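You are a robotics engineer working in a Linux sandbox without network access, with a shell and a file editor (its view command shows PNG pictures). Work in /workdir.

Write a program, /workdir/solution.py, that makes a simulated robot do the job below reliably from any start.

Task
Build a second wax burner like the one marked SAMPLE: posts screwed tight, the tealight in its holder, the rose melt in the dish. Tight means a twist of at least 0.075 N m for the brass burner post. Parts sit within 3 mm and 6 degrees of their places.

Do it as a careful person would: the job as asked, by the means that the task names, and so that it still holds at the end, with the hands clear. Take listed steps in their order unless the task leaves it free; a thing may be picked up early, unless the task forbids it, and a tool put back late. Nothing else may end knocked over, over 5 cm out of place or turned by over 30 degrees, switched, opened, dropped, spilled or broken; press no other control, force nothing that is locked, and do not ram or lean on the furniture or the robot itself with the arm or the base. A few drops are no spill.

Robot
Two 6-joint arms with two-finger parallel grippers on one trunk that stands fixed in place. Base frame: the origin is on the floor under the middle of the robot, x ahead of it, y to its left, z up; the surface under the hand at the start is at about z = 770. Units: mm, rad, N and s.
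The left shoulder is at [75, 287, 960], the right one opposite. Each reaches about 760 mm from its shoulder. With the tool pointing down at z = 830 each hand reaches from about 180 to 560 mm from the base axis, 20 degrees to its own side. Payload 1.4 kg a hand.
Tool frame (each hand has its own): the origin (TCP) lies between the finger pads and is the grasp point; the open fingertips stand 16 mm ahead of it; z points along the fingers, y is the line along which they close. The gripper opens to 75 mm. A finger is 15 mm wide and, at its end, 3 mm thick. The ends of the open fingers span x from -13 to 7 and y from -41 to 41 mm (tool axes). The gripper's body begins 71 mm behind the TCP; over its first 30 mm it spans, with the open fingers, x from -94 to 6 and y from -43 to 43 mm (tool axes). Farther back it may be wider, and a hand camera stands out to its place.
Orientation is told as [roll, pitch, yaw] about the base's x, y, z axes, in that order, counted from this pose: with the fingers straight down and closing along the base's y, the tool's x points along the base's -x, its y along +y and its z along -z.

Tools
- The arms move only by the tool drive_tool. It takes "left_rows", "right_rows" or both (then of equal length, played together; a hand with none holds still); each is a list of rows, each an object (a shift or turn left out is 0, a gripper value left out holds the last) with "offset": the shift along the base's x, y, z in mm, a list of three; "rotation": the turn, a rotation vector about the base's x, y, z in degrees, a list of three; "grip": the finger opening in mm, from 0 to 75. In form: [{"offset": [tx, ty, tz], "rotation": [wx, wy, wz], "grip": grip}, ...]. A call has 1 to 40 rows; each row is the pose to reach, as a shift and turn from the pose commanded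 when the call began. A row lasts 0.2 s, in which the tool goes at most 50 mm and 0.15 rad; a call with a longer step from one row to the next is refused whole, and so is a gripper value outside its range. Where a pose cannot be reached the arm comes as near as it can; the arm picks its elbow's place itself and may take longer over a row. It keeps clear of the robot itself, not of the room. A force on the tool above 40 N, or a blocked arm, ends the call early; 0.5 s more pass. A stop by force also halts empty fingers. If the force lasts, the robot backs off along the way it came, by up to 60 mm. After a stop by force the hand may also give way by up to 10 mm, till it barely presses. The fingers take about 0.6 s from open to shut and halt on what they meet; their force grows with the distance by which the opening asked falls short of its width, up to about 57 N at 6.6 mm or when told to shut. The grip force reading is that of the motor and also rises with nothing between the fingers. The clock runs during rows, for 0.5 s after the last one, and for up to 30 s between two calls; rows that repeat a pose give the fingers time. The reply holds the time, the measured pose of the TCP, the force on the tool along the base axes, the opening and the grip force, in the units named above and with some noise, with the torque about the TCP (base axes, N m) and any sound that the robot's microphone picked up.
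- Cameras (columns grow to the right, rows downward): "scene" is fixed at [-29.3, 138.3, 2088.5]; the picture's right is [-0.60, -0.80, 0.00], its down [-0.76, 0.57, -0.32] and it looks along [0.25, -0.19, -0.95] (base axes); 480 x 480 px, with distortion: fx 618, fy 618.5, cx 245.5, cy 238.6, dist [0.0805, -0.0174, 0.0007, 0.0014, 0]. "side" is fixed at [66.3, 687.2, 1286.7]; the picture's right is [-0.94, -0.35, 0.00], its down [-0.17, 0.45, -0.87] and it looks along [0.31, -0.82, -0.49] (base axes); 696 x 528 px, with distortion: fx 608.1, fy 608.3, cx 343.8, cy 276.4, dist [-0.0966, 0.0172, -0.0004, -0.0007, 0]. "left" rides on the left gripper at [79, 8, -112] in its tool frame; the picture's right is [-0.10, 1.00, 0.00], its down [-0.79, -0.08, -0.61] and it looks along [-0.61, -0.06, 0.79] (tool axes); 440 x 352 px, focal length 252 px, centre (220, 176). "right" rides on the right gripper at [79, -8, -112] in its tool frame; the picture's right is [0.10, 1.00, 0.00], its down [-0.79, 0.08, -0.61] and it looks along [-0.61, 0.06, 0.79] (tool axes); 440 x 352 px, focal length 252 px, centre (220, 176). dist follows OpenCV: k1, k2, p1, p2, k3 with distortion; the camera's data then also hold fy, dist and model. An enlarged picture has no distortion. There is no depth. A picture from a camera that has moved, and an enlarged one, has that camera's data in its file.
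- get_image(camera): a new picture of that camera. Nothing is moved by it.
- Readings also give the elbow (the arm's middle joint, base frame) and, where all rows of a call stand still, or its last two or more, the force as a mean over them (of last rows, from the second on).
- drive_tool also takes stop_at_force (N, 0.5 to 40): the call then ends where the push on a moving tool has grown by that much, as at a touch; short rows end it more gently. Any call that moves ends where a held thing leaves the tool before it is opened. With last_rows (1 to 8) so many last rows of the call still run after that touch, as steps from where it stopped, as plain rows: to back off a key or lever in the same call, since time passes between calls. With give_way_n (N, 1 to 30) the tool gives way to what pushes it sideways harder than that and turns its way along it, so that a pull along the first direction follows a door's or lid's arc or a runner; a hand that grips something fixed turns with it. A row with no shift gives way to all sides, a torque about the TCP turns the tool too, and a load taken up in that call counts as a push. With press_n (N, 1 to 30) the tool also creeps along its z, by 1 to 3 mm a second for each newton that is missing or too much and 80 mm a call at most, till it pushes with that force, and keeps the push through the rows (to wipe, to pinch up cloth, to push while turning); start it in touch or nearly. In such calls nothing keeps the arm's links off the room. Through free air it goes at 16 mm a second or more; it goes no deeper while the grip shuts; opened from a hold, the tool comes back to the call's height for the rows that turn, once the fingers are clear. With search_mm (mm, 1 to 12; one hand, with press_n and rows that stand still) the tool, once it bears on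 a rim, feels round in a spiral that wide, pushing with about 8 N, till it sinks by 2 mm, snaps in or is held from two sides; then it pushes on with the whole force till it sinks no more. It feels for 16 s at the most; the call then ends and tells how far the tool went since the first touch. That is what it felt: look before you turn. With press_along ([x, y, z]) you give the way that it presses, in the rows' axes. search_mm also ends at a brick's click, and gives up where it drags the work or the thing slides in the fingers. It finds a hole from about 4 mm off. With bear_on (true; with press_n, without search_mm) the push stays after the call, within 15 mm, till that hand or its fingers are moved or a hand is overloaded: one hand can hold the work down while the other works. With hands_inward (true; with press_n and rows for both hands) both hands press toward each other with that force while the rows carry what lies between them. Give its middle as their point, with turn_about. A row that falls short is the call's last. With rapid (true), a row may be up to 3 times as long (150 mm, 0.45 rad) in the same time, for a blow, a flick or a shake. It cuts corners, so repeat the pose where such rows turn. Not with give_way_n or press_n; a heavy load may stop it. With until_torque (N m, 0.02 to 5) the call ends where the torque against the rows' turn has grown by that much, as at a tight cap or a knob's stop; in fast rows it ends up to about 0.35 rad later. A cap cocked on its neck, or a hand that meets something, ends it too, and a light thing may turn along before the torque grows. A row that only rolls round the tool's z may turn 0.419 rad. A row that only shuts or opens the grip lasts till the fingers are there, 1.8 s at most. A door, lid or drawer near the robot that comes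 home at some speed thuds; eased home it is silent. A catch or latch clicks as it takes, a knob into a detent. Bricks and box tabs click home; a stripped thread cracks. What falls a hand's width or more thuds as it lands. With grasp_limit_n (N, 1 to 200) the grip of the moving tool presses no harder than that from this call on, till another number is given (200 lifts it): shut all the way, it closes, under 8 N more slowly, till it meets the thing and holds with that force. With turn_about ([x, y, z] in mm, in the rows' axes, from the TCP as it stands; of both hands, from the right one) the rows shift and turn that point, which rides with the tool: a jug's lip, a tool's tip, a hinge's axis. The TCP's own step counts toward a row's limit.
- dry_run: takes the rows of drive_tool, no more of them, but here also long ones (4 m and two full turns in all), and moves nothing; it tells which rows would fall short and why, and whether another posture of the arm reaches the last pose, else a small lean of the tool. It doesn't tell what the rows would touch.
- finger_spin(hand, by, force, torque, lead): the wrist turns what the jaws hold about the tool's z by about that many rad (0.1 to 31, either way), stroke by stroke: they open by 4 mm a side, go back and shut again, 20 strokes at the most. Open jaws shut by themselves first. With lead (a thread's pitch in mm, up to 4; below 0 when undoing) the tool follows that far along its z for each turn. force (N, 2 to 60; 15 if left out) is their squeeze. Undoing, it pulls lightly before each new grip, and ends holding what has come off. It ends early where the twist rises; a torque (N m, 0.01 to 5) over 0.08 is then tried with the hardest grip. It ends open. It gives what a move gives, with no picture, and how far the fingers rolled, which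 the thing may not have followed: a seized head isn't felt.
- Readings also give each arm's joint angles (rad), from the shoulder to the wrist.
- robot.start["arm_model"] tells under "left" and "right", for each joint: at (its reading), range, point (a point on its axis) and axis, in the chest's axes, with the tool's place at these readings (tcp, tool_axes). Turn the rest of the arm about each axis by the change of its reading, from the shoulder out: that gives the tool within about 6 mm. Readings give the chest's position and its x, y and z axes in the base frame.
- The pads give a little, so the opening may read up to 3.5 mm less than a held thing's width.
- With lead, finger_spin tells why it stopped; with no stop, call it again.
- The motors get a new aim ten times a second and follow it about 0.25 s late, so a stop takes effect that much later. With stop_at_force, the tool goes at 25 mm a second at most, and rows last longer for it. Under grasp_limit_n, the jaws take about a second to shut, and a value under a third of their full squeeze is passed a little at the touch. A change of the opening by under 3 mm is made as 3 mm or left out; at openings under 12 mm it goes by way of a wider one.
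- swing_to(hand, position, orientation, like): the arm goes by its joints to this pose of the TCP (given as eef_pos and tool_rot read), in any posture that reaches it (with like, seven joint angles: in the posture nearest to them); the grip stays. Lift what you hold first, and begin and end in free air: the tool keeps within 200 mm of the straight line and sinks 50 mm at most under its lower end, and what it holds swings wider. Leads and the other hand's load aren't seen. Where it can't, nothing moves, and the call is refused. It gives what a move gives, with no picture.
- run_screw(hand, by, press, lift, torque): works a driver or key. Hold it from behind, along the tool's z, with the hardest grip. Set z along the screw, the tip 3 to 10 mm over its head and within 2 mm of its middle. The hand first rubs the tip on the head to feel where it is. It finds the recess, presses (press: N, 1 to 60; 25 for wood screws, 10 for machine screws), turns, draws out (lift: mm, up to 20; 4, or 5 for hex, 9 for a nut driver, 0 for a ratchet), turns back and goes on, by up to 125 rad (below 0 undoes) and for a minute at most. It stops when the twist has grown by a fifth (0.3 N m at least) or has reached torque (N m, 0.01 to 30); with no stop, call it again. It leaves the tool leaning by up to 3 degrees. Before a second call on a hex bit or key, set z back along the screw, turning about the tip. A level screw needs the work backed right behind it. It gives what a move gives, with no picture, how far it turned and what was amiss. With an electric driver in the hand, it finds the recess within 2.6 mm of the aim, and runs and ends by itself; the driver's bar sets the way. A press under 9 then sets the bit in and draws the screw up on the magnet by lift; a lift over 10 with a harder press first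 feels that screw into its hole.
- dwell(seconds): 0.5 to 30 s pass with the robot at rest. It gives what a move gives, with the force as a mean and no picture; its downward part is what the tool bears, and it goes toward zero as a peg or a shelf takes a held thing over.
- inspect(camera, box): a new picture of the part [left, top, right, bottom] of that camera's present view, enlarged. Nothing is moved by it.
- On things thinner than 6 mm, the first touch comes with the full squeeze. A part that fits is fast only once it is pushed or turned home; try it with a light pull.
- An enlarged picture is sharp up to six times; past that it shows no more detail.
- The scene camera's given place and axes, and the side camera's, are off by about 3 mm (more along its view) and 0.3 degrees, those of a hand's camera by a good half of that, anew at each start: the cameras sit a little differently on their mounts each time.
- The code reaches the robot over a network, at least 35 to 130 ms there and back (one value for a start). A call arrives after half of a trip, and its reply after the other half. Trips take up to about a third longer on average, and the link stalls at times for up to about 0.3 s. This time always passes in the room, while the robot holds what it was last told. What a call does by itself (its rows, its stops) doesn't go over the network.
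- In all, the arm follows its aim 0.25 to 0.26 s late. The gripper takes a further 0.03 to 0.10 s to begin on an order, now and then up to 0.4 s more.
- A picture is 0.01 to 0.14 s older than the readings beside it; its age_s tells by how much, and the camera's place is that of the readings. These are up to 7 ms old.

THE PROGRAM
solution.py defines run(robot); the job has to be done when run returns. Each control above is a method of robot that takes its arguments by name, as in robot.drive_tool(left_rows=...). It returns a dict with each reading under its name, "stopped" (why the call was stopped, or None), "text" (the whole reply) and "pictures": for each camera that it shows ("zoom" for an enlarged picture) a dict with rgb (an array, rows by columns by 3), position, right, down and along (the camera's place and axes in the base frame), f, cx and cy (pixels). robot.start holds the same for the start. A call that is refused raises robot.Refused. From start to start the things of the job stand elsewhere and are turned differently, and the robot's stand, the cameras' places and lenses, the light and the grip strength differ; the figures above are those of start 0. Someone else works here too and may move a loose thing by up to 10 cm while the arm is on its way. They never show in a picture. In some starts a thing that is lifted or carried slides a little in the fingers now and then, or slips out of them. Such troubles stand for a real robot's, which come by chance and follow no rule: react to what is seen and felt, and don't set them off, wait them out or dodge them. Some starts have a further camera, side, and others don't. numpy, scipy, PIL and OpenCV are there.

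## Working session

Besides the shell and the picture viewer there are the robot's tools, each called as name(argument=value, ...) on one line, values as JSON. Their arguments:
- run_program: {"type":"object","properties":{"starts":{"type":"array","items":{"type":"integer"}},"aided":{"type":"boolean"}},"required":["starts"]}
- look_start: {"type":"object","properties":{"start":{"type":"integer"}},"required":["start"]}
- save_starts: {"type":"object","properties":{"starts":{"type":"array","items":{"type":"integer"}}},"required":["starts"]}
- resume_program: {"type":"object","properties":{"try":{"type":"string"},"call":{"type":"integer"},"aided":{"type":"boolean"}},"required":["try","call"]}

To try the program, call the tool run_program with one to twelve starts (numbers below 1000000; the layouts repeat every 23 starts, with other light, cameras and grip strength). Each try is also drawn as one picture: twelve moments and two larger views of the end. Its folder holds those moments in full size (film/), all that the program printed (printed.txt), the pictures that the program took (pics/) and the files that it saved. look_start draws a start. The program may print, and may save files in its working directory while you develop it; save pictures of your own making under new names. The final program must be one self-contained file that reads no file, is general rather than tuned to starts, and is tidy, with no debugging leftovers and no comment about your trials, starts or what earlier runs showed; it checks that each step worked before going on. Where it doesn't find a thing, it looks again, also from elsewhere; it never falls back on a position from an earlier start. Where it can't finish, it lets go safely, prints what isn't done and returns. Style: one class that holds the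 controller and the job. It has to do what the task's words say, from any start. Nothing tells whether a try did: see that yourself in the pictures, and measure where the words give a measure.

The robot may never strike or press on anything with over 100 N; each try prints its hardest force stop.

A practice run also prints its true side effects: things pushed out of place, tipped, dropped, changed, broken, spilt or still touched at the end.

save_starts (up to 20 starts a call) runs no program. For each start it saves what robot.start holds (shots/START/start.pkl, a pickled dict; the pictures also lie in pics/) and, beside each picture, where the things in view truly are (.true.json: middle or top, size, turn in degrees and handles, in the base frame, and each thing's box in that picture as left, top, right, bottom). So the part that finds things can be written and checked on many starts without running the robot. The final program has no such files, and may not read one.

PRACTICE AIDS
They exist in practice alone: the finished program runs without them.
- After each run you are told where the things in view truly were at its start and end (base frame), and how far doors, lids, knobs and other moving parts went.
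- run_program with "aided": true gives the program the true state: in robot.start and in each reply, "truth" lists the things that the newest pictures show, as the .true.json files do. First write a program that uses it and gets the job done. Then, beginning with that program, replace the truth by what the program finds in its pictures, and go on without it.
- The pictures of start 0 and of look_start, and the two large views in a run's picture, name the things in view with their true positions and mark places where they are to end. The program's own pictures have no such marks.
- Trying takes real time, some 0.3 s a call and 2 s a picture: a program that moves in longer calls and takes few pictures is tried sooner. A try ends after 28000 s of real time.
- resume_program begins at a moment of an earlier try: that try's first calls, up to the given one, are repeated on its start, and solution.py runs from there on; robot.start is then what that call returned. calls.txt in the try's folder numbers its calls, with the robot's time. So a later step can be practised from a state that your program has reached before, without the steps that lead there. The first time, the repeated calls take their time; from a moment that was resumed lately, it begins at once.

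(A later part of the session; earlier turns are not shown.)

```bash
cd /workdir; cat src/a_geometry.py src/e_planning.py
```

```text
"""Builds a wax burner like the sample: posts, tealight, ring, dish and rose melt.

Lengths are in mm. A pose is a 4 x 4 matrix. A stance is a hand's pose written as
(x, y, z, heading, tilt, bank), the angles in degrees; a positive tilt points the
fingers forward along the heading. A part's pose has its origin in the middle of its foot.
"""
from itertools import product
from types import SimpleNamespace as Record

import cv2
import numpy as np
from scipy.ndimage import binary_fill_holes
from scipy.optimize import least_squares
from scipy.sparse import coo_matrix
from scipy.sparse.csgraph import dijkstra
from scipy.spatial import cKDTree
from scipy.spatial.transform import Rotation

TABLE = 770.0
SIDES = {'left': 1, 'right': -1}
DOWN = np.diag([-1.0, 1.0, -1.0])


class Trouble(Exception):
    """A step that did not work out."""


# ---------------------------------------------------------------- poses

def pose(place=(0, 0, 0), turn=(0, 0, 0)):
    """The pose with this origin and this rotation vector or matrix."""
    turn = np.asarray(turn, float)
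    result = np.eye(4)
    result[:3, :3] = turn if turn.ndim == 2 else cv2.Rodrigues(turn)[0]
    result[:3, 3] = place
    return result


def upright(x, y, z=TABLE, yaw=0.0):
    return pose((x, y, z), (0, 0, np.radians(yaw)))


def lying(x, y, z, yaw, lean=90.0):
    """The pose of a part on its side, with its top toward the yaw."""
    return upright(x, y, z, yaw) @ pose(turn=(0, np.radians(lean), 0))


def levelled(frame, z):
    return upright(*frame[:2, 3], z, yaw_of(frame))


def inverse(frame):
    return pose(-frame[:3, :3].T @ frame[:3, 3], frame[:3, :3].T)


def carry(frame, points):
    return np.asarray(points, float) @ frame[:3, :3].T + frame[:3, 3]


def twist(frame):
    """A pose as six numbers: its origin and its rotation vector."""
    return np.r_[frame[:3, 3], Rotation.from_matrix(frame[:3, :3]).as_rotvec()]


def yaw_of(frame):
    return np.degrees(np.arctan2(frame[1, 0], frame[0, 0]))


def lean_of(frame):
    return np.degrees(np.arccos(np.clip(frame[2, 2], -1, 1)))


def wrap(angle, period=360):
    return (angle + period / 2) % period - period / 2


def unit(heading):
    return np.stack([np.cos(np.radians(heading)), np.sin(np.radians(heading)), 0 * np.asarray(heading)], -1)


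def gap(one, other):
    """The level distance between two poses."""
    return np.linalg.norm(one[:2, 3] - other[:2, 3])


def sighted_miss(eye, point, goal):
    """Where a point seems to lie from a goal if it is at the goal's height, and how that changes per mm of height."""
    ray = (point - eye) / (point[2] - eye[2])
    return point - goal - ray * (point - goal)[2], ray


def frames(stances):
    stances = np.asarray(stances, float)
    flat = stances.reshape(-1, 6)
    result = np.tile(np.eye(4), (len(flat), 1, 1))
    result[:, :3, :3] = Rotation.from_euler('ZYX', flat[:, 3:] * [1, -1, 1], degrees=True).as_matrix() @ DOWN
    result[:, :3, 3] = flat[:, :3]
    return result.reshape(stances.shape[:-1] + (4, 4))


def stance_of(frame):
    return np.r_[frame[:3, 3], Rotation.from_matrix(frame[:3, :3] @ DOWN).as_euler('ZYX', degrees=True) * [1, -1, 1]]


def shifted(stance, shift):
    return stance + np.r_[shift, 0, 0, 0]


def between(stances, step, turn):
    """Stances along the line through the given ones, at most so many mm and degrees apart."""
    result = []
    for one, other in zip(stances, stances[1:]):
        way = other - one
        count = int(max(np.linalg.norm(way[:3]) / step, np.linalg.norm(way[3:]) / turn)) + 1
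        result.extend(one + way * (i + 1) / count for i in range(count))
    return np.array(result)


def cheapest_way(places, costs, first, last, spacing):
    """The numbers of the places of a lattice along which the way costs least; None if all ways are barred."""
    pairs = cKDTree(places).query_pairs(1.8 * spacing, output_type='ndarray')
    pairs = pairs[np.isfinite(costs[pairs]).all(1)]
    weights = np.linalg.norm(places[pairs[:, 0]] - places[pairs[:, 1]], axis=1) * costs[pairs].sum(1)
    onward = dijkstra(coo_matrix((weights, pairs.T), (len(places),) * 2), False, last, True)[1]
    way = [first]
    while way[-1] not in (last, -9999):
        way.append(onward[way[-1]])
    return way if way[-1] == last else None


def sway(top, depth, radius):
    """Shifts that go round a small circle while they sink from a height to a depth."""
    rows = np.arange(30)
    return (np.interp(rows, (0, 5, 24, 29), (0, radius, radius, 0))[:, None] * unit(60.0 * rows)
            + np.outer(np.interp(rows, (0, 24), (top, -depth)), (0, 0, 1)))


# ---------------------------------------------------------------- the arm

UPPER_ARM, FOREARM, BEND, WRIST_LINK = 264.0, np.hypot(245, 60), np.arctan2(60, 245), 74.0
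WRIST = np.array([-44.0, 0.0, -166.3])
JOINT_LOW = np.array([-2.0, -1.5, 0.52, -1.52, -1.4, -2.03])
JOINT_HIGH = np.array([2.0, 2.0, 2.8, 1.52, 1.4, 2.03])


def solve_arm(side, tools):
    """Joint angles for tool poses (NaN out of reach), and balls (x, y, z, r) round the arm."""
    axes = tools[:, :3, :3]
    shoulder = np.array([60.0, 300.0 * side, 960.0])
    wrist = tools[:, :3, 3] + axes @ WRIST
    azimuth = np.arctan2(wrist[:, 1] - shoulder[1], wrist[:, 0] - shoulder[0])
    ahead, across = unit(np.degrees(azimuth)), unit(np.degrees(azimuth) + 90)
    sway = np.sum(axes[:, :, 2] * across, 1)
    link = axes[:, :, 2] - across * sway[:, None]
    link /= np.linalg.norm(link, axis=1, keepdims=True)
    outward = np.cross(link, across)
    knuckle = wrist - WRIST_LINK * link
    far, high = np.sum((knuckle - shoulder) * ahead, 1) - 20, knuckle[:, 2] - shoulder[2]
    span = np.hypot(far, high)
    with np.errstate(invalid='ignore'):
        upper = np.arctan2(high, far) + np.arccos((UPPER_ARM ** 2 + span ** 2 - FOREARM ** 2) / (2 * UPPER_ARM * span))
    fore = np.arctan2(high - UPPER_ARM * np.sin(upper), far - UPPER_ARM * np.cos(upper)) - BEND
    angles = np.c_[azimuth, np.pi / 2 - upper, upper - fore, fore - np.arctan2(link[:, 2], np.sum(link * ahead, 1)),
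                   np.arcsin(sway), np.arctan2(-np.sum(axes[:, :, 1] * outward, 1), -np.sum(axes[:, :, 0] * outward, 1))]
    elbow = shoulder + ahead * (20 + UPPER_ARM * np.cos(upper))[:, None] + np.outer(UPPER_ARM * np.sin(upper), [0, 0, 1])
    balls = [(knuckle + 18 * across, 36), (knuckle - 18 * across, 36), (wrist + 60 * outward, 39), (wrist, 34),
             ((wrist + knuckle) / 2 + 45 * outward, 30)]
    balls += [(knuckle + (elbow - knuckle) * share, 38) for share in (0.2, 0.4, 0.7)]
    return angles, np.stack([np.c_[middle, np.full(len(tools), radius)] for middle, radius in balls], 1)


def from_trunk(side, balls):
    """For each set of balls, the least distance to the robot's own stand and to the pillar under a shoulder."""
    x, y, z, radius = np.moveaxis(balls, -1, 0)
    deck = np.hypot((x - 116).clip(0), (z - 812).clip(0)) - 63
    pillar = np.hypot(np.hypot(x - 60, y - 300 * side), (z - 935).clip(0)) - 80
    return (np.minimum(deck, pillar) - radius).min(1)


def tool_at(side, angles):
    return (pose((60, 300 * side, 960), (0, 0, angles[0])) @ pose((20, 0, 0), (0, angles[1], 0))
            @ pose((0, 0, UPPER_ARM), (0, angles[2] - np.pi / 2, 0)) @ pose((245, 0, 60), (0, angles[3] - np.pi / 2, 0))
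            @ pose((0, 0, -WRIST_LINK), (angles[4], 0, 0)) @ pose(turn=(0, 0, angles[5])) @ pose(WRIST, DOWN))


def sag(angles):
    """How far the joints give under the arm's own weight."""
    _, lift, elbow, pitch, sway, _ = angles.T
    none = 0 * lift
    return np.radians([none, 0.53 * np.sin(lift), none, 0.83 * np.sin(lift + elbow + pitch), -0.64 * np.sin(sway), none]).T


def stand(side, errors):
    """An arm's errors are six joint offsets, then a shift and a lean of its shoulder; this gives the latter as a pose."""
    shoulder = np.array([60.0, 300.0 * side, 960.0])
    return pose(shoulder + errors[6:9], (*errors[9:], 0)) @ pose(-shoulder)


def true_tool(side, angles, errors):
    return stand(side, errors) @ tool_at(side, angles + errors[:6] + sag(angles))


# A finger is a flat web; for each depth along the tool's z: its back edge's x and its thickness.
WEB = [(16, -6, 3), (5, -15, 5), (-7, -26, 8), (-20, -37, 12), (-35, -50, 16), (-46, -72, 19), (-56, -94, 20),
       (-68, -94, 20)]


def finger_points(opening):
    return np.array([(x, side * (opening / 2 + out), z) for side in (1, -1) for z, back, thick in WEB
                     for x in np.linspace(6, back, 2 + (6 - back) // 18) for out in (0, thick)])


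def hand_balls(opening):
    """Balls (x, y, z, r) in the tool's frame that stand for the fingers, the gripper and its camera."""
    body = [(x, y, -71, 0) for x in np.linspace(6, -94, 7) for y in np.linspace(-43, 43, 6)]
    body += [(x, y, -92, 20) for x in (-14, -74) for y in (-24, 24)] + [(-44, 0, -120, 34)]
    camera = [(x, y, z, 1) for x, z in ((88.5, -104.7), (69.5, -119.3), (103.1, -123.7), (84.1, -138.3)) for y in (-20, 0, 20)]
    camera += [(48, 0, -122, 12), (22, 0, -126, 12)]
    fingers = finger_points(opening)
    return np.vstack([np.c_[fingers, np.zeros(len(fingers))], body, camera])


def prism(frame, top, radius=0.0, half=(0, 0), bottom=0.0):
    """An obstacle: an upright box with rounded sides, as a row of numbers."""
    return [*frame[:2, 3], np.radians(yaw_of(frame)), *half, radius, bottom, top]


def distances(balls, prisms):
    """For each set of balls, the least distance to any of the obstacles."""
    x, y, z, radius = np.moveaxis(balls.astype(np.float32), -1, 0)
    least = np.full(len(balls), 99.0)
    for px, py, yaw, half_x, half_y, rounding, bottom, top in np.array(prisms, np.float32):
        along = np.abs((x - px) * np.cos(yaw) + (y - py) * np.sin(yaw)) - half_x
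        across = np.abs((y - py) * np.cos(yaw) - (x - px) * np.sin(yaw)) - half_y
        level = np.hypot(along.clip(0), across.clip(0)) + np.maximum(along, across).clip(None, 0) - rounding
        high = np.maximum(z - top, bottom - z)
        apart = np.hypot(level.clip(0), high.clip(0)) + np.maximum(level, high).clip(None, 0)
        least = np.minimum(least, (apart - radius).min(1))
    return least


    # ------------------------------------------------------------ planning

    @staticmethod
    def hold_of(kind, tilt, height, side=0, toppled=False):
        """A part's pose in the tool's frame when the hand takes it upright at heading 0."""
        tool = frames([0, 0, 0, 0, tilt, 0])
        if kind == 'post':
            pinch = (-2, 0, 13) if toppled else (0, 0, 2)
        else:
            pinch = (0, 0, 9) if toppled else (min(4, 0.15 * tilt), 0, 15)
        tool[:3, 3] = [0, 43.7 * side, height] - tool[:3, :3] @ pinch
        return inverse(tool)

    def holds(self, kind, far=False, toppled=False):
        """The ways to hold a part, and a small cost for each."""
        heights, tilts = HANDLING[kind].heights, HANDLING[kind].tilts
        tilts = LYING_TILTS if toppled else tilts + tuple(tilt for tilt in FAR_TILTS * far if tilt > max(tilts))
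        choices = list(product(tilts, heights, (1, -1) if kind == 'ring' else (0,)))
        return (np.array([self.hold_of(kind, *choice, toppled) for choice in choices]),
                np.array([0.6 * tilts.index(tilt) + heights.index(height) for tilt, height, _ in choices]))

    @staticmethod
    def stances_at(frame, turns, holds):
        """The hand's stances at a part's pose, for each hold and each turn about the part's axis."""
        tools = frame @ np.array([upright(0, 0, 0, turn) for turn in turns]) @ np.linalg.inv(holds)[:, None]
        return np.array([[stance_of(tool) for tool in row] for row in tools])

    def least_room(self, arm, stances, shifts, opening, skip, slack=0):
        """For each stance the least clearance over some shifts of it, counted up to ROOMY."""
        room = np.full(stances.shape[:-1], ROOMY)
        for shift in shifts:
            able = room >= CRAMPED
            if able.any():
                moved = stances + np.concatenate([np.broadcast_to(shift, (*room.shape, 3)), np.zeros((*room.shape, 3))], -1)
                room[able] = np.minimum(room[able], self.clearance(arm, moved[able], opening, skip) + slack)
        return room

    def merit(self, arm, stances, room):
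        """How good stances are: roomy, facing away from the shoulder, level, and unlike those that have led to trouble."""
        ahead = np.degrees(np.arctan2(stances[..., 1] - 300 * arm.side, stances[..., 0] - 60))
        merits = np.where(room >= CRAMPED, room - np.abs(wrap(stances[..., 3] - ahead)) / 40 - np.abs(stances[..., 5]) / 8, -np.inf)
        for stance in [stance for one, stance in self.setbacks if one is arm]:
            merits = merits - 8 * np.exp(-np.sum(((stances - stance) / [80, 80, 150, 35, 15, 30]) ** 2, -1))
        return merits

    def outlook(self, arm, stances, point):
        """A merit for how much of the base the hand's camera shows, with no other post in the way of a point."""
        cameras = frames(stances) @ arm.eye
        local = (carry(self.base.pose, circle(64, 20)) - cameras[..., None, :3, 3]) @ cameras[..., :3, :3]
        merits = 10 * np.all(np.abs(local[..., :2]) < [0.85, 0.68] * local[..., 2:], -1).mean(-1)
        posts = [self.bulk(part)[0] for part in self.riders(self.base) if part.kind == 'post' and gap(part.pose, pose(point)) > 20]
        if posts:
            eyes = cameras[..., :3, 3].reshape(-1, 3)
            lines = np.concatenate([np.linspace(eyes, point + [0, 0, rise], 14, axis=1) for rise in (0, 40)], 1)
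            merits += distances(np.dstack([lines, 0 * lines[..., 0]]), posts).clip(0, 14).reshape(merits.shape) - 14
        return merits - 10

    def names_under(self, thing):
        return [thing.carrier.name, *self.names_under(thing.carrier)] if thing.carrier else []

    def approaches(self, arm, stances, opening, part):
        """For each grasping stance, the merit of the best way to it, and that way as the shift to its start."""
        skip = {'counter', part.name, *self.names_under(part)}
        there = self.least_room(arm, stances, [(0, 0, 0), (0, 0, LIFT.get(part.kind, 16))], opening, skip)
        able = there >= CRAMPED
        merits, ways = np.full(there.shape, -np.inf), np.zeros((*there.shape, 3))
        for cost, (back, rise) in enumerate(((0, 48), (0, 80), (35, 38), (60, 60), (60, 14), (105, 14))):
            way = [0, 0, rise] - back * unit(stances[able][:, 3])
            room = np.minimum(self.least_room(arm, stances[able], [way / 3, way * 2 / 3], opening, skip),
                              self.least_room(arm, stances[able], [way], opening, {'counter'}))
            merit = self.merit(arm, stances[able], np.minimum(room, there[able])) - 0.7 * cost
            ways[able] = np.where((merit > merits[able])[:, None], way, ways[able])
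            merits[able] = np.maximum(merit, merits[able])
        return merits, ways

    def descents(self, arm, part, seat, turns, holds, slack=0):
        """For each hold and turn, the merit of the straight way down to where a part is let go."""
        stances, skip = self.stances_at(self.place_of(seat), turns, holds), {'counter', part.name, *self.names_under(seat)}
        rises = np.linspace([self.drop_height(part.kind, hold, seat) for hold in holds], self.stages(part.kind, seat)[0], 5)
        room = self.least_room(arm, stances, rises[..., None, None] * [0, 0, 1], HANDLING[part.kind].width + RELEASE, skip, slack)
        merits = self.merit(arm, stances, room)
        if 'base' in skip and part.kind in ('post', 'tealight'):
            merits += self.outlook(arm, shifted(stances, (0, 0, 25)), self.place_of(seat)[:3, 3])
        return merits

    def turn_to_put(self, arm, seat):
        """The best turn at which to put a held part in a seat; None if it cannot be put there as it is held."""
        kind = arm.load.kind
        if seat.carrier and 180 - lean_of(arm.hold) > max(HANDLING[kind].tilts) + 6:
            return None
        turns = TURNS[::12] if kind == 'ring' and seat.carrier else np.arange(0, 360, 5)
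        merits = self.descents(arm, arm.load, seat, turns, arm.hold[None], 2)[0]
        return turns[np.argmax(merits)] if np.isfinite(merits.max()) else None

    @staticmethod
    def drop_height(kind, hold, seat):
        """How far above its seat a held part has to stay so that the fingertips touch nothing."""
        tips = carry(inverse(hold), [(6, 0, 16), (-6, 0, 16)])[:, 2].min()
        return max(0, HANDLING[kind].surround + 1 - tips) if seat.carrier else 0

    @staticmethod
    def stages(kind, seat):
        return HANDLING[kind].stages if seat.carrier else (30, 8)

    @staticmethod
    def place_of(seat):
        """A seat is a pose on a carrier, or on the counter if it has none."""
        return seat.carrier.pose @ seat.local if seat.carrier else seat.local

    @staticmethod
    def best_grasp(arm, holds, merits, ways, **details):
        """The plan for the best of an arm's grasps, given the merit and the approach for each hold and turn."""
        hold, turn = np.unravel_index(np.argmax(merits), merits.shape)
        return Record(arm=arm, hold=holds[hold], turn=TURNS[turn], way=ways[hold, turn], merit=merits[hold, turn], **details)

    @staticmethod
    def best_plan(plans):
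        return max((plan for plan in plans if np.isfinite(plan.merit)), key=lambda plan: plan.merit, default=None)

    def plan_transfer(self, part, seat, start=None):
        """The best arm, hold, turn and approach with which to take a part and put it in its seat; None if there is none."""
        own, plans = part.pose, []
        start = self.resting(part) if start is None else start
        if lean_of(start) > 50 and seat.carrier:
            return None
        holds, costs = self.holds(part.kind, not seat.carrier, lean_of(start) > 50)
        costs += [20 * self.drop_height(part.kind, hold, part) for hold in holds]
        part.pose, picks = start, self.stances_at(start, TURNS, holds)
        for arm in self.arms:
            put = self.descents(arm, part, seat, TURNS, holds, 0 if seat.carrier else -5)
            if part.kind == 'ring' and seat.carrier:
                put = np.tile(put.reshape(len(holds), 3, -1).max(1), 3)
            else:
                put = put.max(1, keepdims=True)
            if np.isfinite(put.max()):
                pick, ways = self.approaches(arm, picks, HANDLING[part.kind].opening, part)
                plans.append(self.best_grasp(arm, holds, pick + put - costs[:, None], ways))
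        part.pose = own
        return self.best_plan(plans)

    def plan_nudge(self, part, along, opening):
        """The best grasp from above round a part in its seat, with the fingers closing along a direction."""
        holds, costs = self.holds(part.kind)
        stances, plans = self.stances_at(self.resting(part), TURNS, holds), []
        across = np.abs(unit(stances[..., 3]) @ along) / np.linalg.norm(along)
        for arm in self.arms:
            merits, ways = self.approaches(arm, stances, opening, part)
            merits = np.where(ways[..., 2] > 30, merits - 4 * costs[:, None] - 30 * across, -np.inf)
            plans.append(self.best_grasp(arm, holds, merits, ways))
        return self.best_plan(plans)

    def free_seats(self, part, near, toppled=False):
        """Seats on the bare counter, away from all things and from the base's way; roomy ones near some poses first."""
        model = SHAPES[part.kind]
        radius = max(model.radius, toppled * model.height / 2)
        low, high = self.counter[0] + radius + 15, self.counter[1] - [170, 120]
        spots = grid(*(high - low) / 2 - 10, 20) + [*(low + high) / 2, TABLE + 5]
        way = [prism(pose(place), TABLE + 100, 90) for place in np.linspace(self.base.pose[:3, 3], self.work[:3, 3], 9)]
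        room = distances(np.c_[spots, np.full(len(spots), radius)][:, None], self.obstacles({'counter', part.name}) + way)
        costs = sum(np.sum((spots - frame[:3, 3]) ** 2, 1) for frame in near) + (10 * (45 - room).clip(0)) ** 2
        chosen = []
        for number in np.argsort(costs):
            if room[number] > 20 and all(np.linalg.norm(spots[number] - other) > 45 for other in chosen):
                chosen.append(spots[number])
        if toppled:
            places = [lying(x, y, TABLE + model.radius, yaw) @ pose((0, 0, -model.height / 2))
                      for x, y, _ in chosen[:8] for yaw in (90, -90, 45, -45)]
        else:
            places = [upright(x, y) for x, y, _ in chosen[:18]]
        return [Record(carrier=None, local=place) for place in places]

    def plan_stop(self, part, near, onward, least):
        """A seat on the counter to which a part can be taken, and on from there to another seat, if any, with a least merit.

        A toppled part that cannot be stood up as it lies is first laid down another way round.
        """
        def merit(*transfer):
            plan = self.plan_transfer(part, *transfer)
            return plan.merit if plan else -np.inf

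        seats = self.free_seats(part, near)
        for wanted in (max(least, FAIR), least):
            for seat in seats:
                if (onward is None or merit(onward, seat.local) > wanted) and merit(seat) > wanted:
                    return seat
        for seat in self.free_seats(part, near, True) if seats and lean_of(part.pose) > 50 else ():
            if merit(seat) > least and any(merit(other, seat.local) > least for other in seats[:3]):
                return seat
        return None

    def blockers(self, spot):
        """The things that are too near to a spot for working on the base there, or that lie on its way to it."""
        way = np.linspace(self.base.pose[:3, 3], spot, 12) + [0, 0, 5]
        balls = np.c_[way, np.r_[50, np.full(10, 70), 100]][None]
        return [part for part in self.parts.values() if part is not self.base and part.carrier is None
                and part.pose is not None and distances(balls, self.bulk(part))[0] < 0]

    def choose_work_spot(self):
        """A place for the base where a hand can go straight down between the posts, whichever way they stand."""
        spots = grid(80, 240, 20) + [self.counter[0, 0] + 160, 20, TABLE]
        spots = np.vstack([spots, [*self.base.pose[:2, 3], TABLE]])
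        skip = set(self.parts) - {'sample'} | {'counter'}

        def room(arm, tilt, rises):
            stances = np.array([[[*spot, heading, tilt, 0] for heading in range(-180, 180, 20)] for spot in spots])
            return self.least_room(arm, stances, [(0, 0, rise) for rise in rises], 45, skip).clip(0)

        straight = np.max([room(arm, 3, (45, 100, 160)) for arm in self.arms], 0).reshape(-1, 3, 6).max(1).min(1)
        slanted = np.min([room(arm, 25, (40, 110, 190)).max(1) for arm in self.arms], 0)
        apart = np.linalg.norm(spots[:, None] - spots, axis=2)
        nearby = np.exp(-(apart / 30) ** 2)
        costs = (10 * (ROOMY - straight) + nearby @ (ROOMY - straight) * 20 / nearby.sum(1) + 3 * (ROOMY - slanted)
                 + 0.15 * apart[-1] + 15 * (apart[-1] > 0))
        for number, spot in enumerate(spots):
            costs[number] += sum(400 if part.kind in FOOTPRINTS else 25 for part in self.blockers(spot))
            costs[number] += sum(max(0, 150 - gap(pose(spot), post.pose)) for post in self.riders(self.parts['block']))
        return upright(*spots[np.argmin(costs), :2])

    def plan_drag(self, shift):
        """The best grasp of a stud by which to pull the base along a shift."""
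        (holds, costs), plans = self.holds('stud'), []
        for arm, (x, y) in product(self.arms, STUDS):
            local = upright(x, y, SEATS['post'][1])
            stances = self.stances_at(self.base.pose @ local, TURNS, holds)
            merits, ways = self.approaches(arm, stances, HANDLING['stud'].opening, self.base)
            room = self.least_room(arm, stances, [shift / 3, shift * 2 / 3, shift, shift + [0, 0, 30]], 20, {'counter', 'base'})
            leading = self.base.pose[:2, :2] @ (x, y) @ shift[:2] / np.linalg.norm(shift) / 46
            merits += self.merit(arm, stances, room) - costs[:, None] + 20 * leading
            plan = self.best_grasp(arm, holds, merits, ways)
            plan.hold, plan.turn = plan.hold @ inverse(local @ upright(0, 0, 0, plan.turn)), 0
            plans.append(plan)
        return self.best_plan(plans)

    def plan_strokes(self, post):
        """The arm, hold and approach that allow the longest clockwise stroke round a post."""
        holds = np.array([self.hold_of('post', tilt, 74) for tilt in (12, 22, 2, 32, 42)])
        stances, plans = self.stances_at(self.resting(post), TURNS, holds), []
        for arm in self.arms:
            starts, ways = self.approaches(arm, stances, HANDLING['post'].opening, post)
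            room = self.least_room(arm, stances, [(0, 0, 0), (0, 0, 30)], HANDLING['post'].opening, {post.name, 'base'})
            starts += self.outlook(arm, stances, post.pose[:3, 3])
            for steps in range(4, 15):
                swept = np.array([np.roll(self.merit(arm, stances, room), step, 1) for step in range(steps + 1)])
                merits = starts / 2 + swept.min(0) + 0.9 * steps - np.arange(len(holds))[:, None]
                plans.append(self.best_grasp(arm, holds, merits, ways, stroke=10 * steps))
        return self.best_plan(plans)
```

```bash
cd /workdir; cat src/c_motion.py
```

```text
class BurnerBuilder:
    """The controller and the job."""

    def __init__(self, robot):
        self.robot = robot
        self.readings = dict(robot.start)
        self.parts = {name: Record(name=name, kind=name.split()[0], pose=None, carrier=None, local=None, done=False)
                      for name in ('sample', 'base', 'block', 'post 1', 'post 2', 'post 3', 'dish', 'holder', 'tealight',
                                   'rose', 'ring')}
        for number, hole in enumerate(BLOCK_HOLES, 1):
            post = self.parts[f'post {number}']
            post.carrier, post.local = self.parts['block'], hole
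        self.base = self.parts['base']
        self.counter = np.array([[255, -520], [865, 520.0]])
        self.sightings, self.spots, self.lost, self.setbacks = [], [], [], []
        self.work = self.busy = None
        self.furniture = {'anything far': prism(upright(1020, 0), 2000, half=(500, 2000))}
        self.arms = []
        for name, side in SIDES.items():
            arm = Record(name=name, side=side, errors=np.zeros(11), opening=75.0, load=None, hold=None, origin=[], woods=[])
            arm.sent = self.read_pose(arm)
            arm.mount = inverse(arm.sent) @ self.camera_of(robot.start['pictures'][name])
            arm.eye = arm.mount
            self.arms.append(arm)

    # ------------------------------------------------------------ readings and motion

    @staticmethod
    def camera_of(picture):
        left, _, right = np.linalg.svd(np.array([picture['right'], picture['down'], picture['along']]).T)
        return pose(picture['position'], left @ right)

    def read_pose(self, arm):
        turn = Rotation.from_euler('xyz', self.readings[arm.name + '_tool_rot']).as_matrix()
        return pose(self.readings[arm.name + '_eef_pos'], turn @ DOWN)

    @staticmethod
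    def read_angles(arm, read):
        angles = solve_arm(arm.side, read[None])[0][0]
        if np.isnan(angles).any():
            raise Trouble(f'the {arm.name} arm is at the end of its reach')
        return angles

    def true_pose(self, arm, read):
        """Where the tool is when it reads so."""
        return true_tool(arm.side, self.read_angles(arm, read), arm.errors)

    def pose_to_send(self, arm, true):
        angles = self.read_angles(arm, inverse(stand(arm.side, arm.errors)) @ true) - arm.errors[:6]
        return tool_at(arm.side, angles - sag(angles - sag(angles)))

    def tool(self, arm):
        return self.true_pose(arm, self.read_pose(arm))

    def stance(self, arm):
        return stance_of(self.tool(arm))

    def drive(self, arm, rows, **options):
        self.busy = arm
        reply = self.robot.drive_tool(**{arm.name + '_rows': rows}, **options)
        self.readings.update(reply)
        return reply['stopped']

    def move(self, arm, stances, step=30.0, turn=6.5, in_touch=False, **options):
        """Goes through these stances; returns why it was stopped, or None.

        In free air the rows start from the measured pose, which takes out the arm's lag.
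        In touch they go on from the last aim, so that the pressure stays known.
        """
        if not in_touch:
            arm.sent = self.read_pose(arm)
        path = between([stance_of(self.true_pose(arm, arm.sent)), *stances], step, turn)
        aims = [self.pose_to_send(arm, frame) for frame in frames(path)]
        for first in range(0, len(aims), 40):
            rows = [{'offset': (aim[:3, 3] - arm.sent[:3, 3]).tolist(),
                     'rotation': Rotation.from_matrix(aim[:3, :3] @ arm.sent[:3, :3].T).as_rotvec(degrees=True).tolist()}
                    for aim in aims[first:first + 40]]
            stopped = self.drive(arm, rows, **options)
            arm.sent, reached = aims[first + len(rows) - 1], self.read_pose(arm)
            if 'out of reach' in self.readings['text'] and (len(aims) > first + 40 or np.linalg.norm((arm.sent - reached)[:3, 3]) > 25):
                stopped = stopped or 'a pose is out of reach'
            if stopped:
                arm.sent = reached
                return stopped
        return None

    def go(self, arm, stances, **options):
        stopped = self.move(arm, stances, **options)
        if stopped:
            raise Trouble(f'the {arm.name} arm was stopped: {stopped}')

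    def settle(self, arm, goal, within=0.5, tries=12, step=8.0):
        """Goes to a nearby stance and corrects until the readings agree with it; gives what the tool or its load is off."""
        point, strain = arm.hold[:3, 3] if arm.load else np.zeros(3), np.zeros(3)
        for _ in range(tries):
            way = np.linalg.norm((goal - self.stance(arm))[:3])
            self.go(arm, [goal], step=min(step, way / 3.5 + 0.01), turn=3)
            miss = carry(self.tool(arm), point) - carry(frames(goal), point)
            if np.linalg.norm(miss * [1, 1, 0.5]) < within and np.linalg.norm((self.stance(arm) - goal)[3:]) < 2 * within:
                break
            strain += miss
            if np.linalg.norm(strain) > 24:
                raise Trouble(f'the {arm.name} hand is held up by something')
        return miss

    def set_grip(self, arm, opening, force=200):
        self.drive(arm, [{'grip': opening}], grasp_limit_n=force)
        arm.opening = self.readings[arm.name + '_opening']

    # ------------------------------------------------------------ keeping clear

    def obstacles(self, skip=()):
        known = {part.name: self.bulk(part) for part in self.parts.values() if part.pose is not None}
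        if len(known) + sum(bool(arm.load) for arm in self.arms) < len(self.parts):
            known['anything unseen'] = [prism(upright(0, 0), TABLE + 130, half=(2000, 2000))]
        known.update({name: [one] for name, one in self.furniture.items()})
        return [one for name, prisms in known.items() if name not in skip for one in prisms]

    @staticmethod
    def bulk(part):
        """The obstacles that stand for a part."""
        model, frame, foot = SHAPES[part.kind], part.pose, part.pose[2, 3]
        if part.kind in FOOTPRINTS:
            return [prism(frame, foot + model.height, half=FOOTPRINTS[part.kind])]
        if lean_of(frame) > 5:
            axis = carry(frame, np.linspace((0, 0, 0), (0, 0, model.height), 2 + int(model.height / model.radius / 2)))
            return [prism(pose(point), point[2] + model.radius * np.hypot(*frame[:2, 2]), model.radius) for point in axis]
        if part.kind == 'base':
            return [prism(frame, foot + 19.5, 64)] + [prism(frame @ upright(x, y), foot + STUD_TOP, 3) for x, y in STUDS]
        if part.kind == 'post':
            return [prism(frame, foot + 85, 7.5), prism(frame, foot + model.height, 3)]
        return [prism(frame, foot + model.height, model.radius)]

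    def clearance(self, arm, stances, opening, skip=(), load=None):
        """How far the arm, and a load given as (kind, pose in the tool), stay from all things; below 0: not possible."""
        stances = np.asarray(stances, float)
        tools = frames(stances.reshape(-1, 6))
        shoulder = stand(arm.side, arm.errors)
        angles, links = solve_arm(arm.side, inverse(shoulder) @ tools)
        links[..., :3] = carry(shoulder, links[..., :3])
        read = angles - arm.errors[:6]
        play = 150 * np.c_[read - JOINT_LOW, JOINT_HIGH - read, angles[:, 2] - JOINT_LOW[2]].min(1)
        able = play > -15
        balls = hand_balls(opening)
        size = len(balls)
        if load:
            model = SHAPES[load[0]]
            skin = [model.radius * unit(angle) + [0, 0, z] for angle in range(0, 360, int(np.clip(700 / model.radius, 10, 90)))
                    for z in np.linspace(0, model.height, 2 + int(model.height) // 30)]
            balls = np.vstack([balls, np.c_[carry(load[1], skin), np.zeros(len(skin))]])
        tools = tools[able]
        hand = np.tile(balls, (len(tools), 1, 1))
        hand[..., :3] = balls[:, :3] @ tools[:, :3, :3].transpose(0, 2, 1) + tools[:, None, :3, 3]
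        result = np.full(len(able), -99.0)
        result[able] = np.min([play[able], distances(np.concatenate([hand, links[able]], 1), self.obstacles(skip)),
                               2.5 * from_trunk(arm.side, np.concatenate([hand[:, :size], links[able, :5]], 1)),
                               10 * ((hand[:, :size, 2] - balls[:size, 3]).min(1) - TABLE)], 0)
        return result.reshape(stances.shape[:-1])

    def route(self, arm, start, goal, opening, load=None):
        """The shortest way between two stances, by way of at most two raised or drawn-back ones; None if there is none."""
        def room(stances):
            return self.clearance(arm, stances, opening, (), load)

        def length(one, other):
            way = other - one
            return np.linalg.norm(way * [1, 1, 1.5, 1, 1, 1]) + np.linalg.norm(way[:2]) * max(0, TABLE + 75 - min(one[2], other[2])) / 40

        def stations(end):
            inward = np.array([60, 300 * arm.side, end[2]]) - end[:3]
            ways = [unit(180), -unit(end[3]), inward / np.linalg.norm(inward)]
            spots = np.unique([shifted(end, way * back + [0, 0, rise]) for way in ways for back in (0, 50, 110, 180, 250)
                               for rise in (0, 12, 35, 70, 115, 160)], axis=0)
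            homes = [[x, y * arm.side, 970, -25 * arm.side, *(end[4:] if load else (20, 0))] for x in (290, 350) for y in (30, 200)]
            spots = np.vstack([spots, homes])
            return spots[room(spots) >= need - 0.01]

        def roomy(stances, margin):
            """Which stances keep a margin; near the ends a smaller one will do."""
            ramps = ends - 1 + 0.2 * np.linalg.norm(stances[:, None] - [start, goal], axis=2)
            return room(stances) >= ramps.min(1).clip(None, margin)

        def is_free(one, other):
            key = (*one, *other)
            if key not in known:
                known[key] = roomy(between([one, other], 9, 4), margin).all()
            return known[key]

        ends = room([start, goal])
        if ends[1] < 0:
            return None
        if load and np.linalg.norm((goal - start)[:2]) > 60:
            way = self.low_way(start, goal, load, lambda stances: roomy(stances, 19))
            if way is not None and roomy(between([start, *way], 9, 4), 12).all():
                return way
        for margin in (14, 5, 1.5):
            known, need = {}, min(margin, *ends)
            pairs = sorted(product(stations(start), stations(goal)),
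                           key=lambda pair: length(start, pair[0]) + length(*pair) + length(pair[1], goal))
            for one, other in pairs:
                if is_free(start, one) and is_free(other, goal) and is_free(one, other):
                    return [one, other, goal]
        return None

    def low_way(self, start, goal, load, roomy):
        """A way that keeps a load low and over the bare counter as far as it can, where a fall does it the least harm."""
        way, spacing = goal - start, 22.0
        low, high = np.minimum(way[:3], 0) / spacing - [5, 5, 0], np.maximum(way[:3], 0) / spacing + [5, 5, 4]
        shifts = spacing * box(*map(np.arange, low.round(), high.round() + 1))
        near, far = np.linalg.norm(shifts, axis=1), np.linalg.norm(shifts - way[:3], axis=1)
        stances = start + np.c_[shifts, np.outer(near / (near + far), way[3:])]
        feet = (frames(stances) @ load[1])[:, :3, 3]
        shadows = np.c_[feet[:, :2], np.tile([TABLE, SHAPES[load[0]].radius + 10], (len(feet), 1))][:, None]
        over = distances(shadows, self.obstacles(self.furniture)) < 0
        costs = 1 + (feet[:, 2] - TABLE) / 40 + 5 * over + 8 * (feet[:, 0] < self.counter[0, 0] + 50)
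        numbers = cheapest_way(shifts, np.where(roomy(stances), costs, np.inf), np.argmin(near), np.argmin(far), spacing)
        if numbers is None:
            return None
        path = np.array([start, *stances[numbers[1:-1]], goal])
        return [*(path[:-2] + 2 * path[1:-1] + path[2:]) / 4, goal]

    def travel(self, arm, goal, opening=None):
        """Takes a hand to a stance by a free way, with the other one out of the way."""
        for other in self.arms:
            if other is not arm:
                self.park(other)
        if opening and opening < arm.opening - 3:
            self.set_grip(arm, opening)
        self.follow(arm, goal)
        if opening and opening > arm.opening + 3:
            self.set_grip(arm, opening)

    def follow(self, arm, goal):
        load = arm.load and (arm.load.kind, arm.hold)
        way = self.route(arm, self.stance(arm), goal, arm.opening, load)
        if way is None:
            raise Trouble(f'the {arm.name} arm has no free way')
        self.go(arm, way, step=30 if not arm.load else 12 if arm.load.kind == 'post' else 18)

    def withdraw(self, arm):
        """Lifts a hand above all that may stand on the counter."""
        stance = self.stance(arm)
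        if stance[2] < 950:
            goals = np.array([[stance[0] - back, stance[1], 975, *stance[3:]] for back in range(0, 251, 50)]
                             + [[320, stance[1], 975, 0, 20, 0], [320, 200 * arm.side, 975, 0, 20, 0]])
            self.follow(arm, goals[np.argmax(self.clearance(arm, goals, arm.opening) > 15)])

    def park(self, arm):
        rest = np.array([270, 400 * arm.side, 980, 0, 15, 0.0])
        if np.linalg.norm(self.stance(arm) - rest) > 50:
            self.follow(arm, rest)

    # ------------------------------------------------------------ looking

    def snap(self, arm, point=None, radius=0.0):
        """A view from a hand's camera: the whole picture, or one enlarged round a point."""
        if point is None:
            picture = self.robot.get_image(camera=arm.name)['pictures'][arm.name]
        else:
            whole = self.robot.start['pictures'][arm.name]
            size = np.array(whole['rgb'].shape[1::-1])
            local = carry(inverse(self.tool(arm) @ arm.eye), point)
            depth = max(local[2], 30)
            half = size * np.clip(radius * whole['f'] / depth * np.linalg.norm(local) / depth / size[1], 1 / 10, 1 / 2)
            middle = np.clip([whole['cx'], whole['cy']] + whole['f'] * local[:2] / depth, half, size - half)
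            box = np.r_[middle - half, middle + half].round().astype(int).tolist()
            picture = self.robot.inspect(camera=arm.name, box=box)['pictures']['zoom']
        read = self.camera_of(picture) @ inverse(arm.mount)
        tool = self.true_pose(arm, read)
        view = make_view(picture, tool @ arm.eye, tool, arm.opening)
        if len(arm.woods) < 15:
            arm.woods.append(wood_tone(view, arm.woods))
        view.arm, view.read, view.tool, view.wood = arm, read, tool, np.median(arm.woods, 0)
        return view

    @staticmethod
    def aimed(arm, point, distance, heading, tilt, bank=0.0):
        """The stance from which a hand's camera sees a point at that distance, clear of the fingers."""
        stance = np.array([0, 0, 0, heading, tilt, bank], float)
        sight = arm.eye[:3, 3] + distance * np.array([-np.sin(0.33), 0, np.cos(0.33)])
        return shifted(stance, point - carry(frames(stance), sight))

    def viewpoint(self, part, arm=None, tilt=20, unlike=None):
        """An arm that can, by preference the given one, and its stance for a near look at a part, across a given ray if any."""
        model = self.looks_of(part)
        point, ideal = carry(part.pose, (0, 0, model.height / 2)), 170 + model.radius
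        choices = np.array(list(product(ideal + np.array([0, 50, 110, 180, 260]), range(-120, 121, 15), range(0, 41, 10))))
        best = Record(cost=np.inf, arm=None, stance=None)
        for one in self.arms:
            stances = np.array([self.aimed(one, point, *choice) for choice in choices])
            room = self.clearance(one, stances, 75, (), one.load and (one.load.kind, one.hold))
            costs = (choices[:, 0] + 4 * np.abs(choices[:, 2] - tilt) - 20 * self.merit(one, stances, room.clip(None, 22) - 15)
                     + 120 * (one is not arm) + 1000 * bool(one.load) + 1000 * (stances[:, 0] < 220))
            if unlike is not None:
                eyes = (frames(stances) @ one.eye)[:, :3, 3]
                costs += 900 * ((point - eyes) @ unlike / np.linalg.norm(point - eyes, axis=1)).clip(0.65)
                for spot in carry(part.pose, np.linspace((0, 0, 0), (0, 0, model.height), 7)[1:-1]):
                    costs += 50 * hidden(eyes, spot, self.things_besides(part))
            if costs.min() < best.cost:
                best = Record(cost=costs.min(), arm=one, stance=stances[np.argmin(costs)])
        return best.arm, best.stance

    def varied_views(self, arm, point, count):
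        """Stances that see a point with the joints set as differently as possible, in a short round."""
        stances = np.array([self.aimed(arm, point, *choice) for choice in product(
            (170, 210, 260, 320, 380), range(-120, 121, 15), range(-15, 50, 10), (-20, 0, 20))])
        sight = point - (frames(stances) @ arm.eye)[:, :3, 3]
        slanted = np.hypot(sight[:, 0], sight[:, 1]) > -0.3 * sight[:, 2]
        stances = stances[(self.clearance(arm, stances, 75) > 22) & (stances[:, 0] > 230) & slanted]
        angles = solve_arm(arm.side, frames(stances))[0] * [2, 1.5, 1, 1, 1, 0.7]
        chosen = [np.argmin(np.linalg.norm(angles - np.median(angles, 0), axis=1))]
        while len(chosen) < count:
            chosen.append(np.argmax(np.linalg.norm(angles[:, None] - angles[chosen], axis=2).min(1)))
        tour = [chosen.pop(0)]
        while chosen:
            tour.append(chosen.pop(np.argmin(np.linalg.norm(stances[chosen] - stances[tour[-1]], axis=1))))
        return stances[tour]
```

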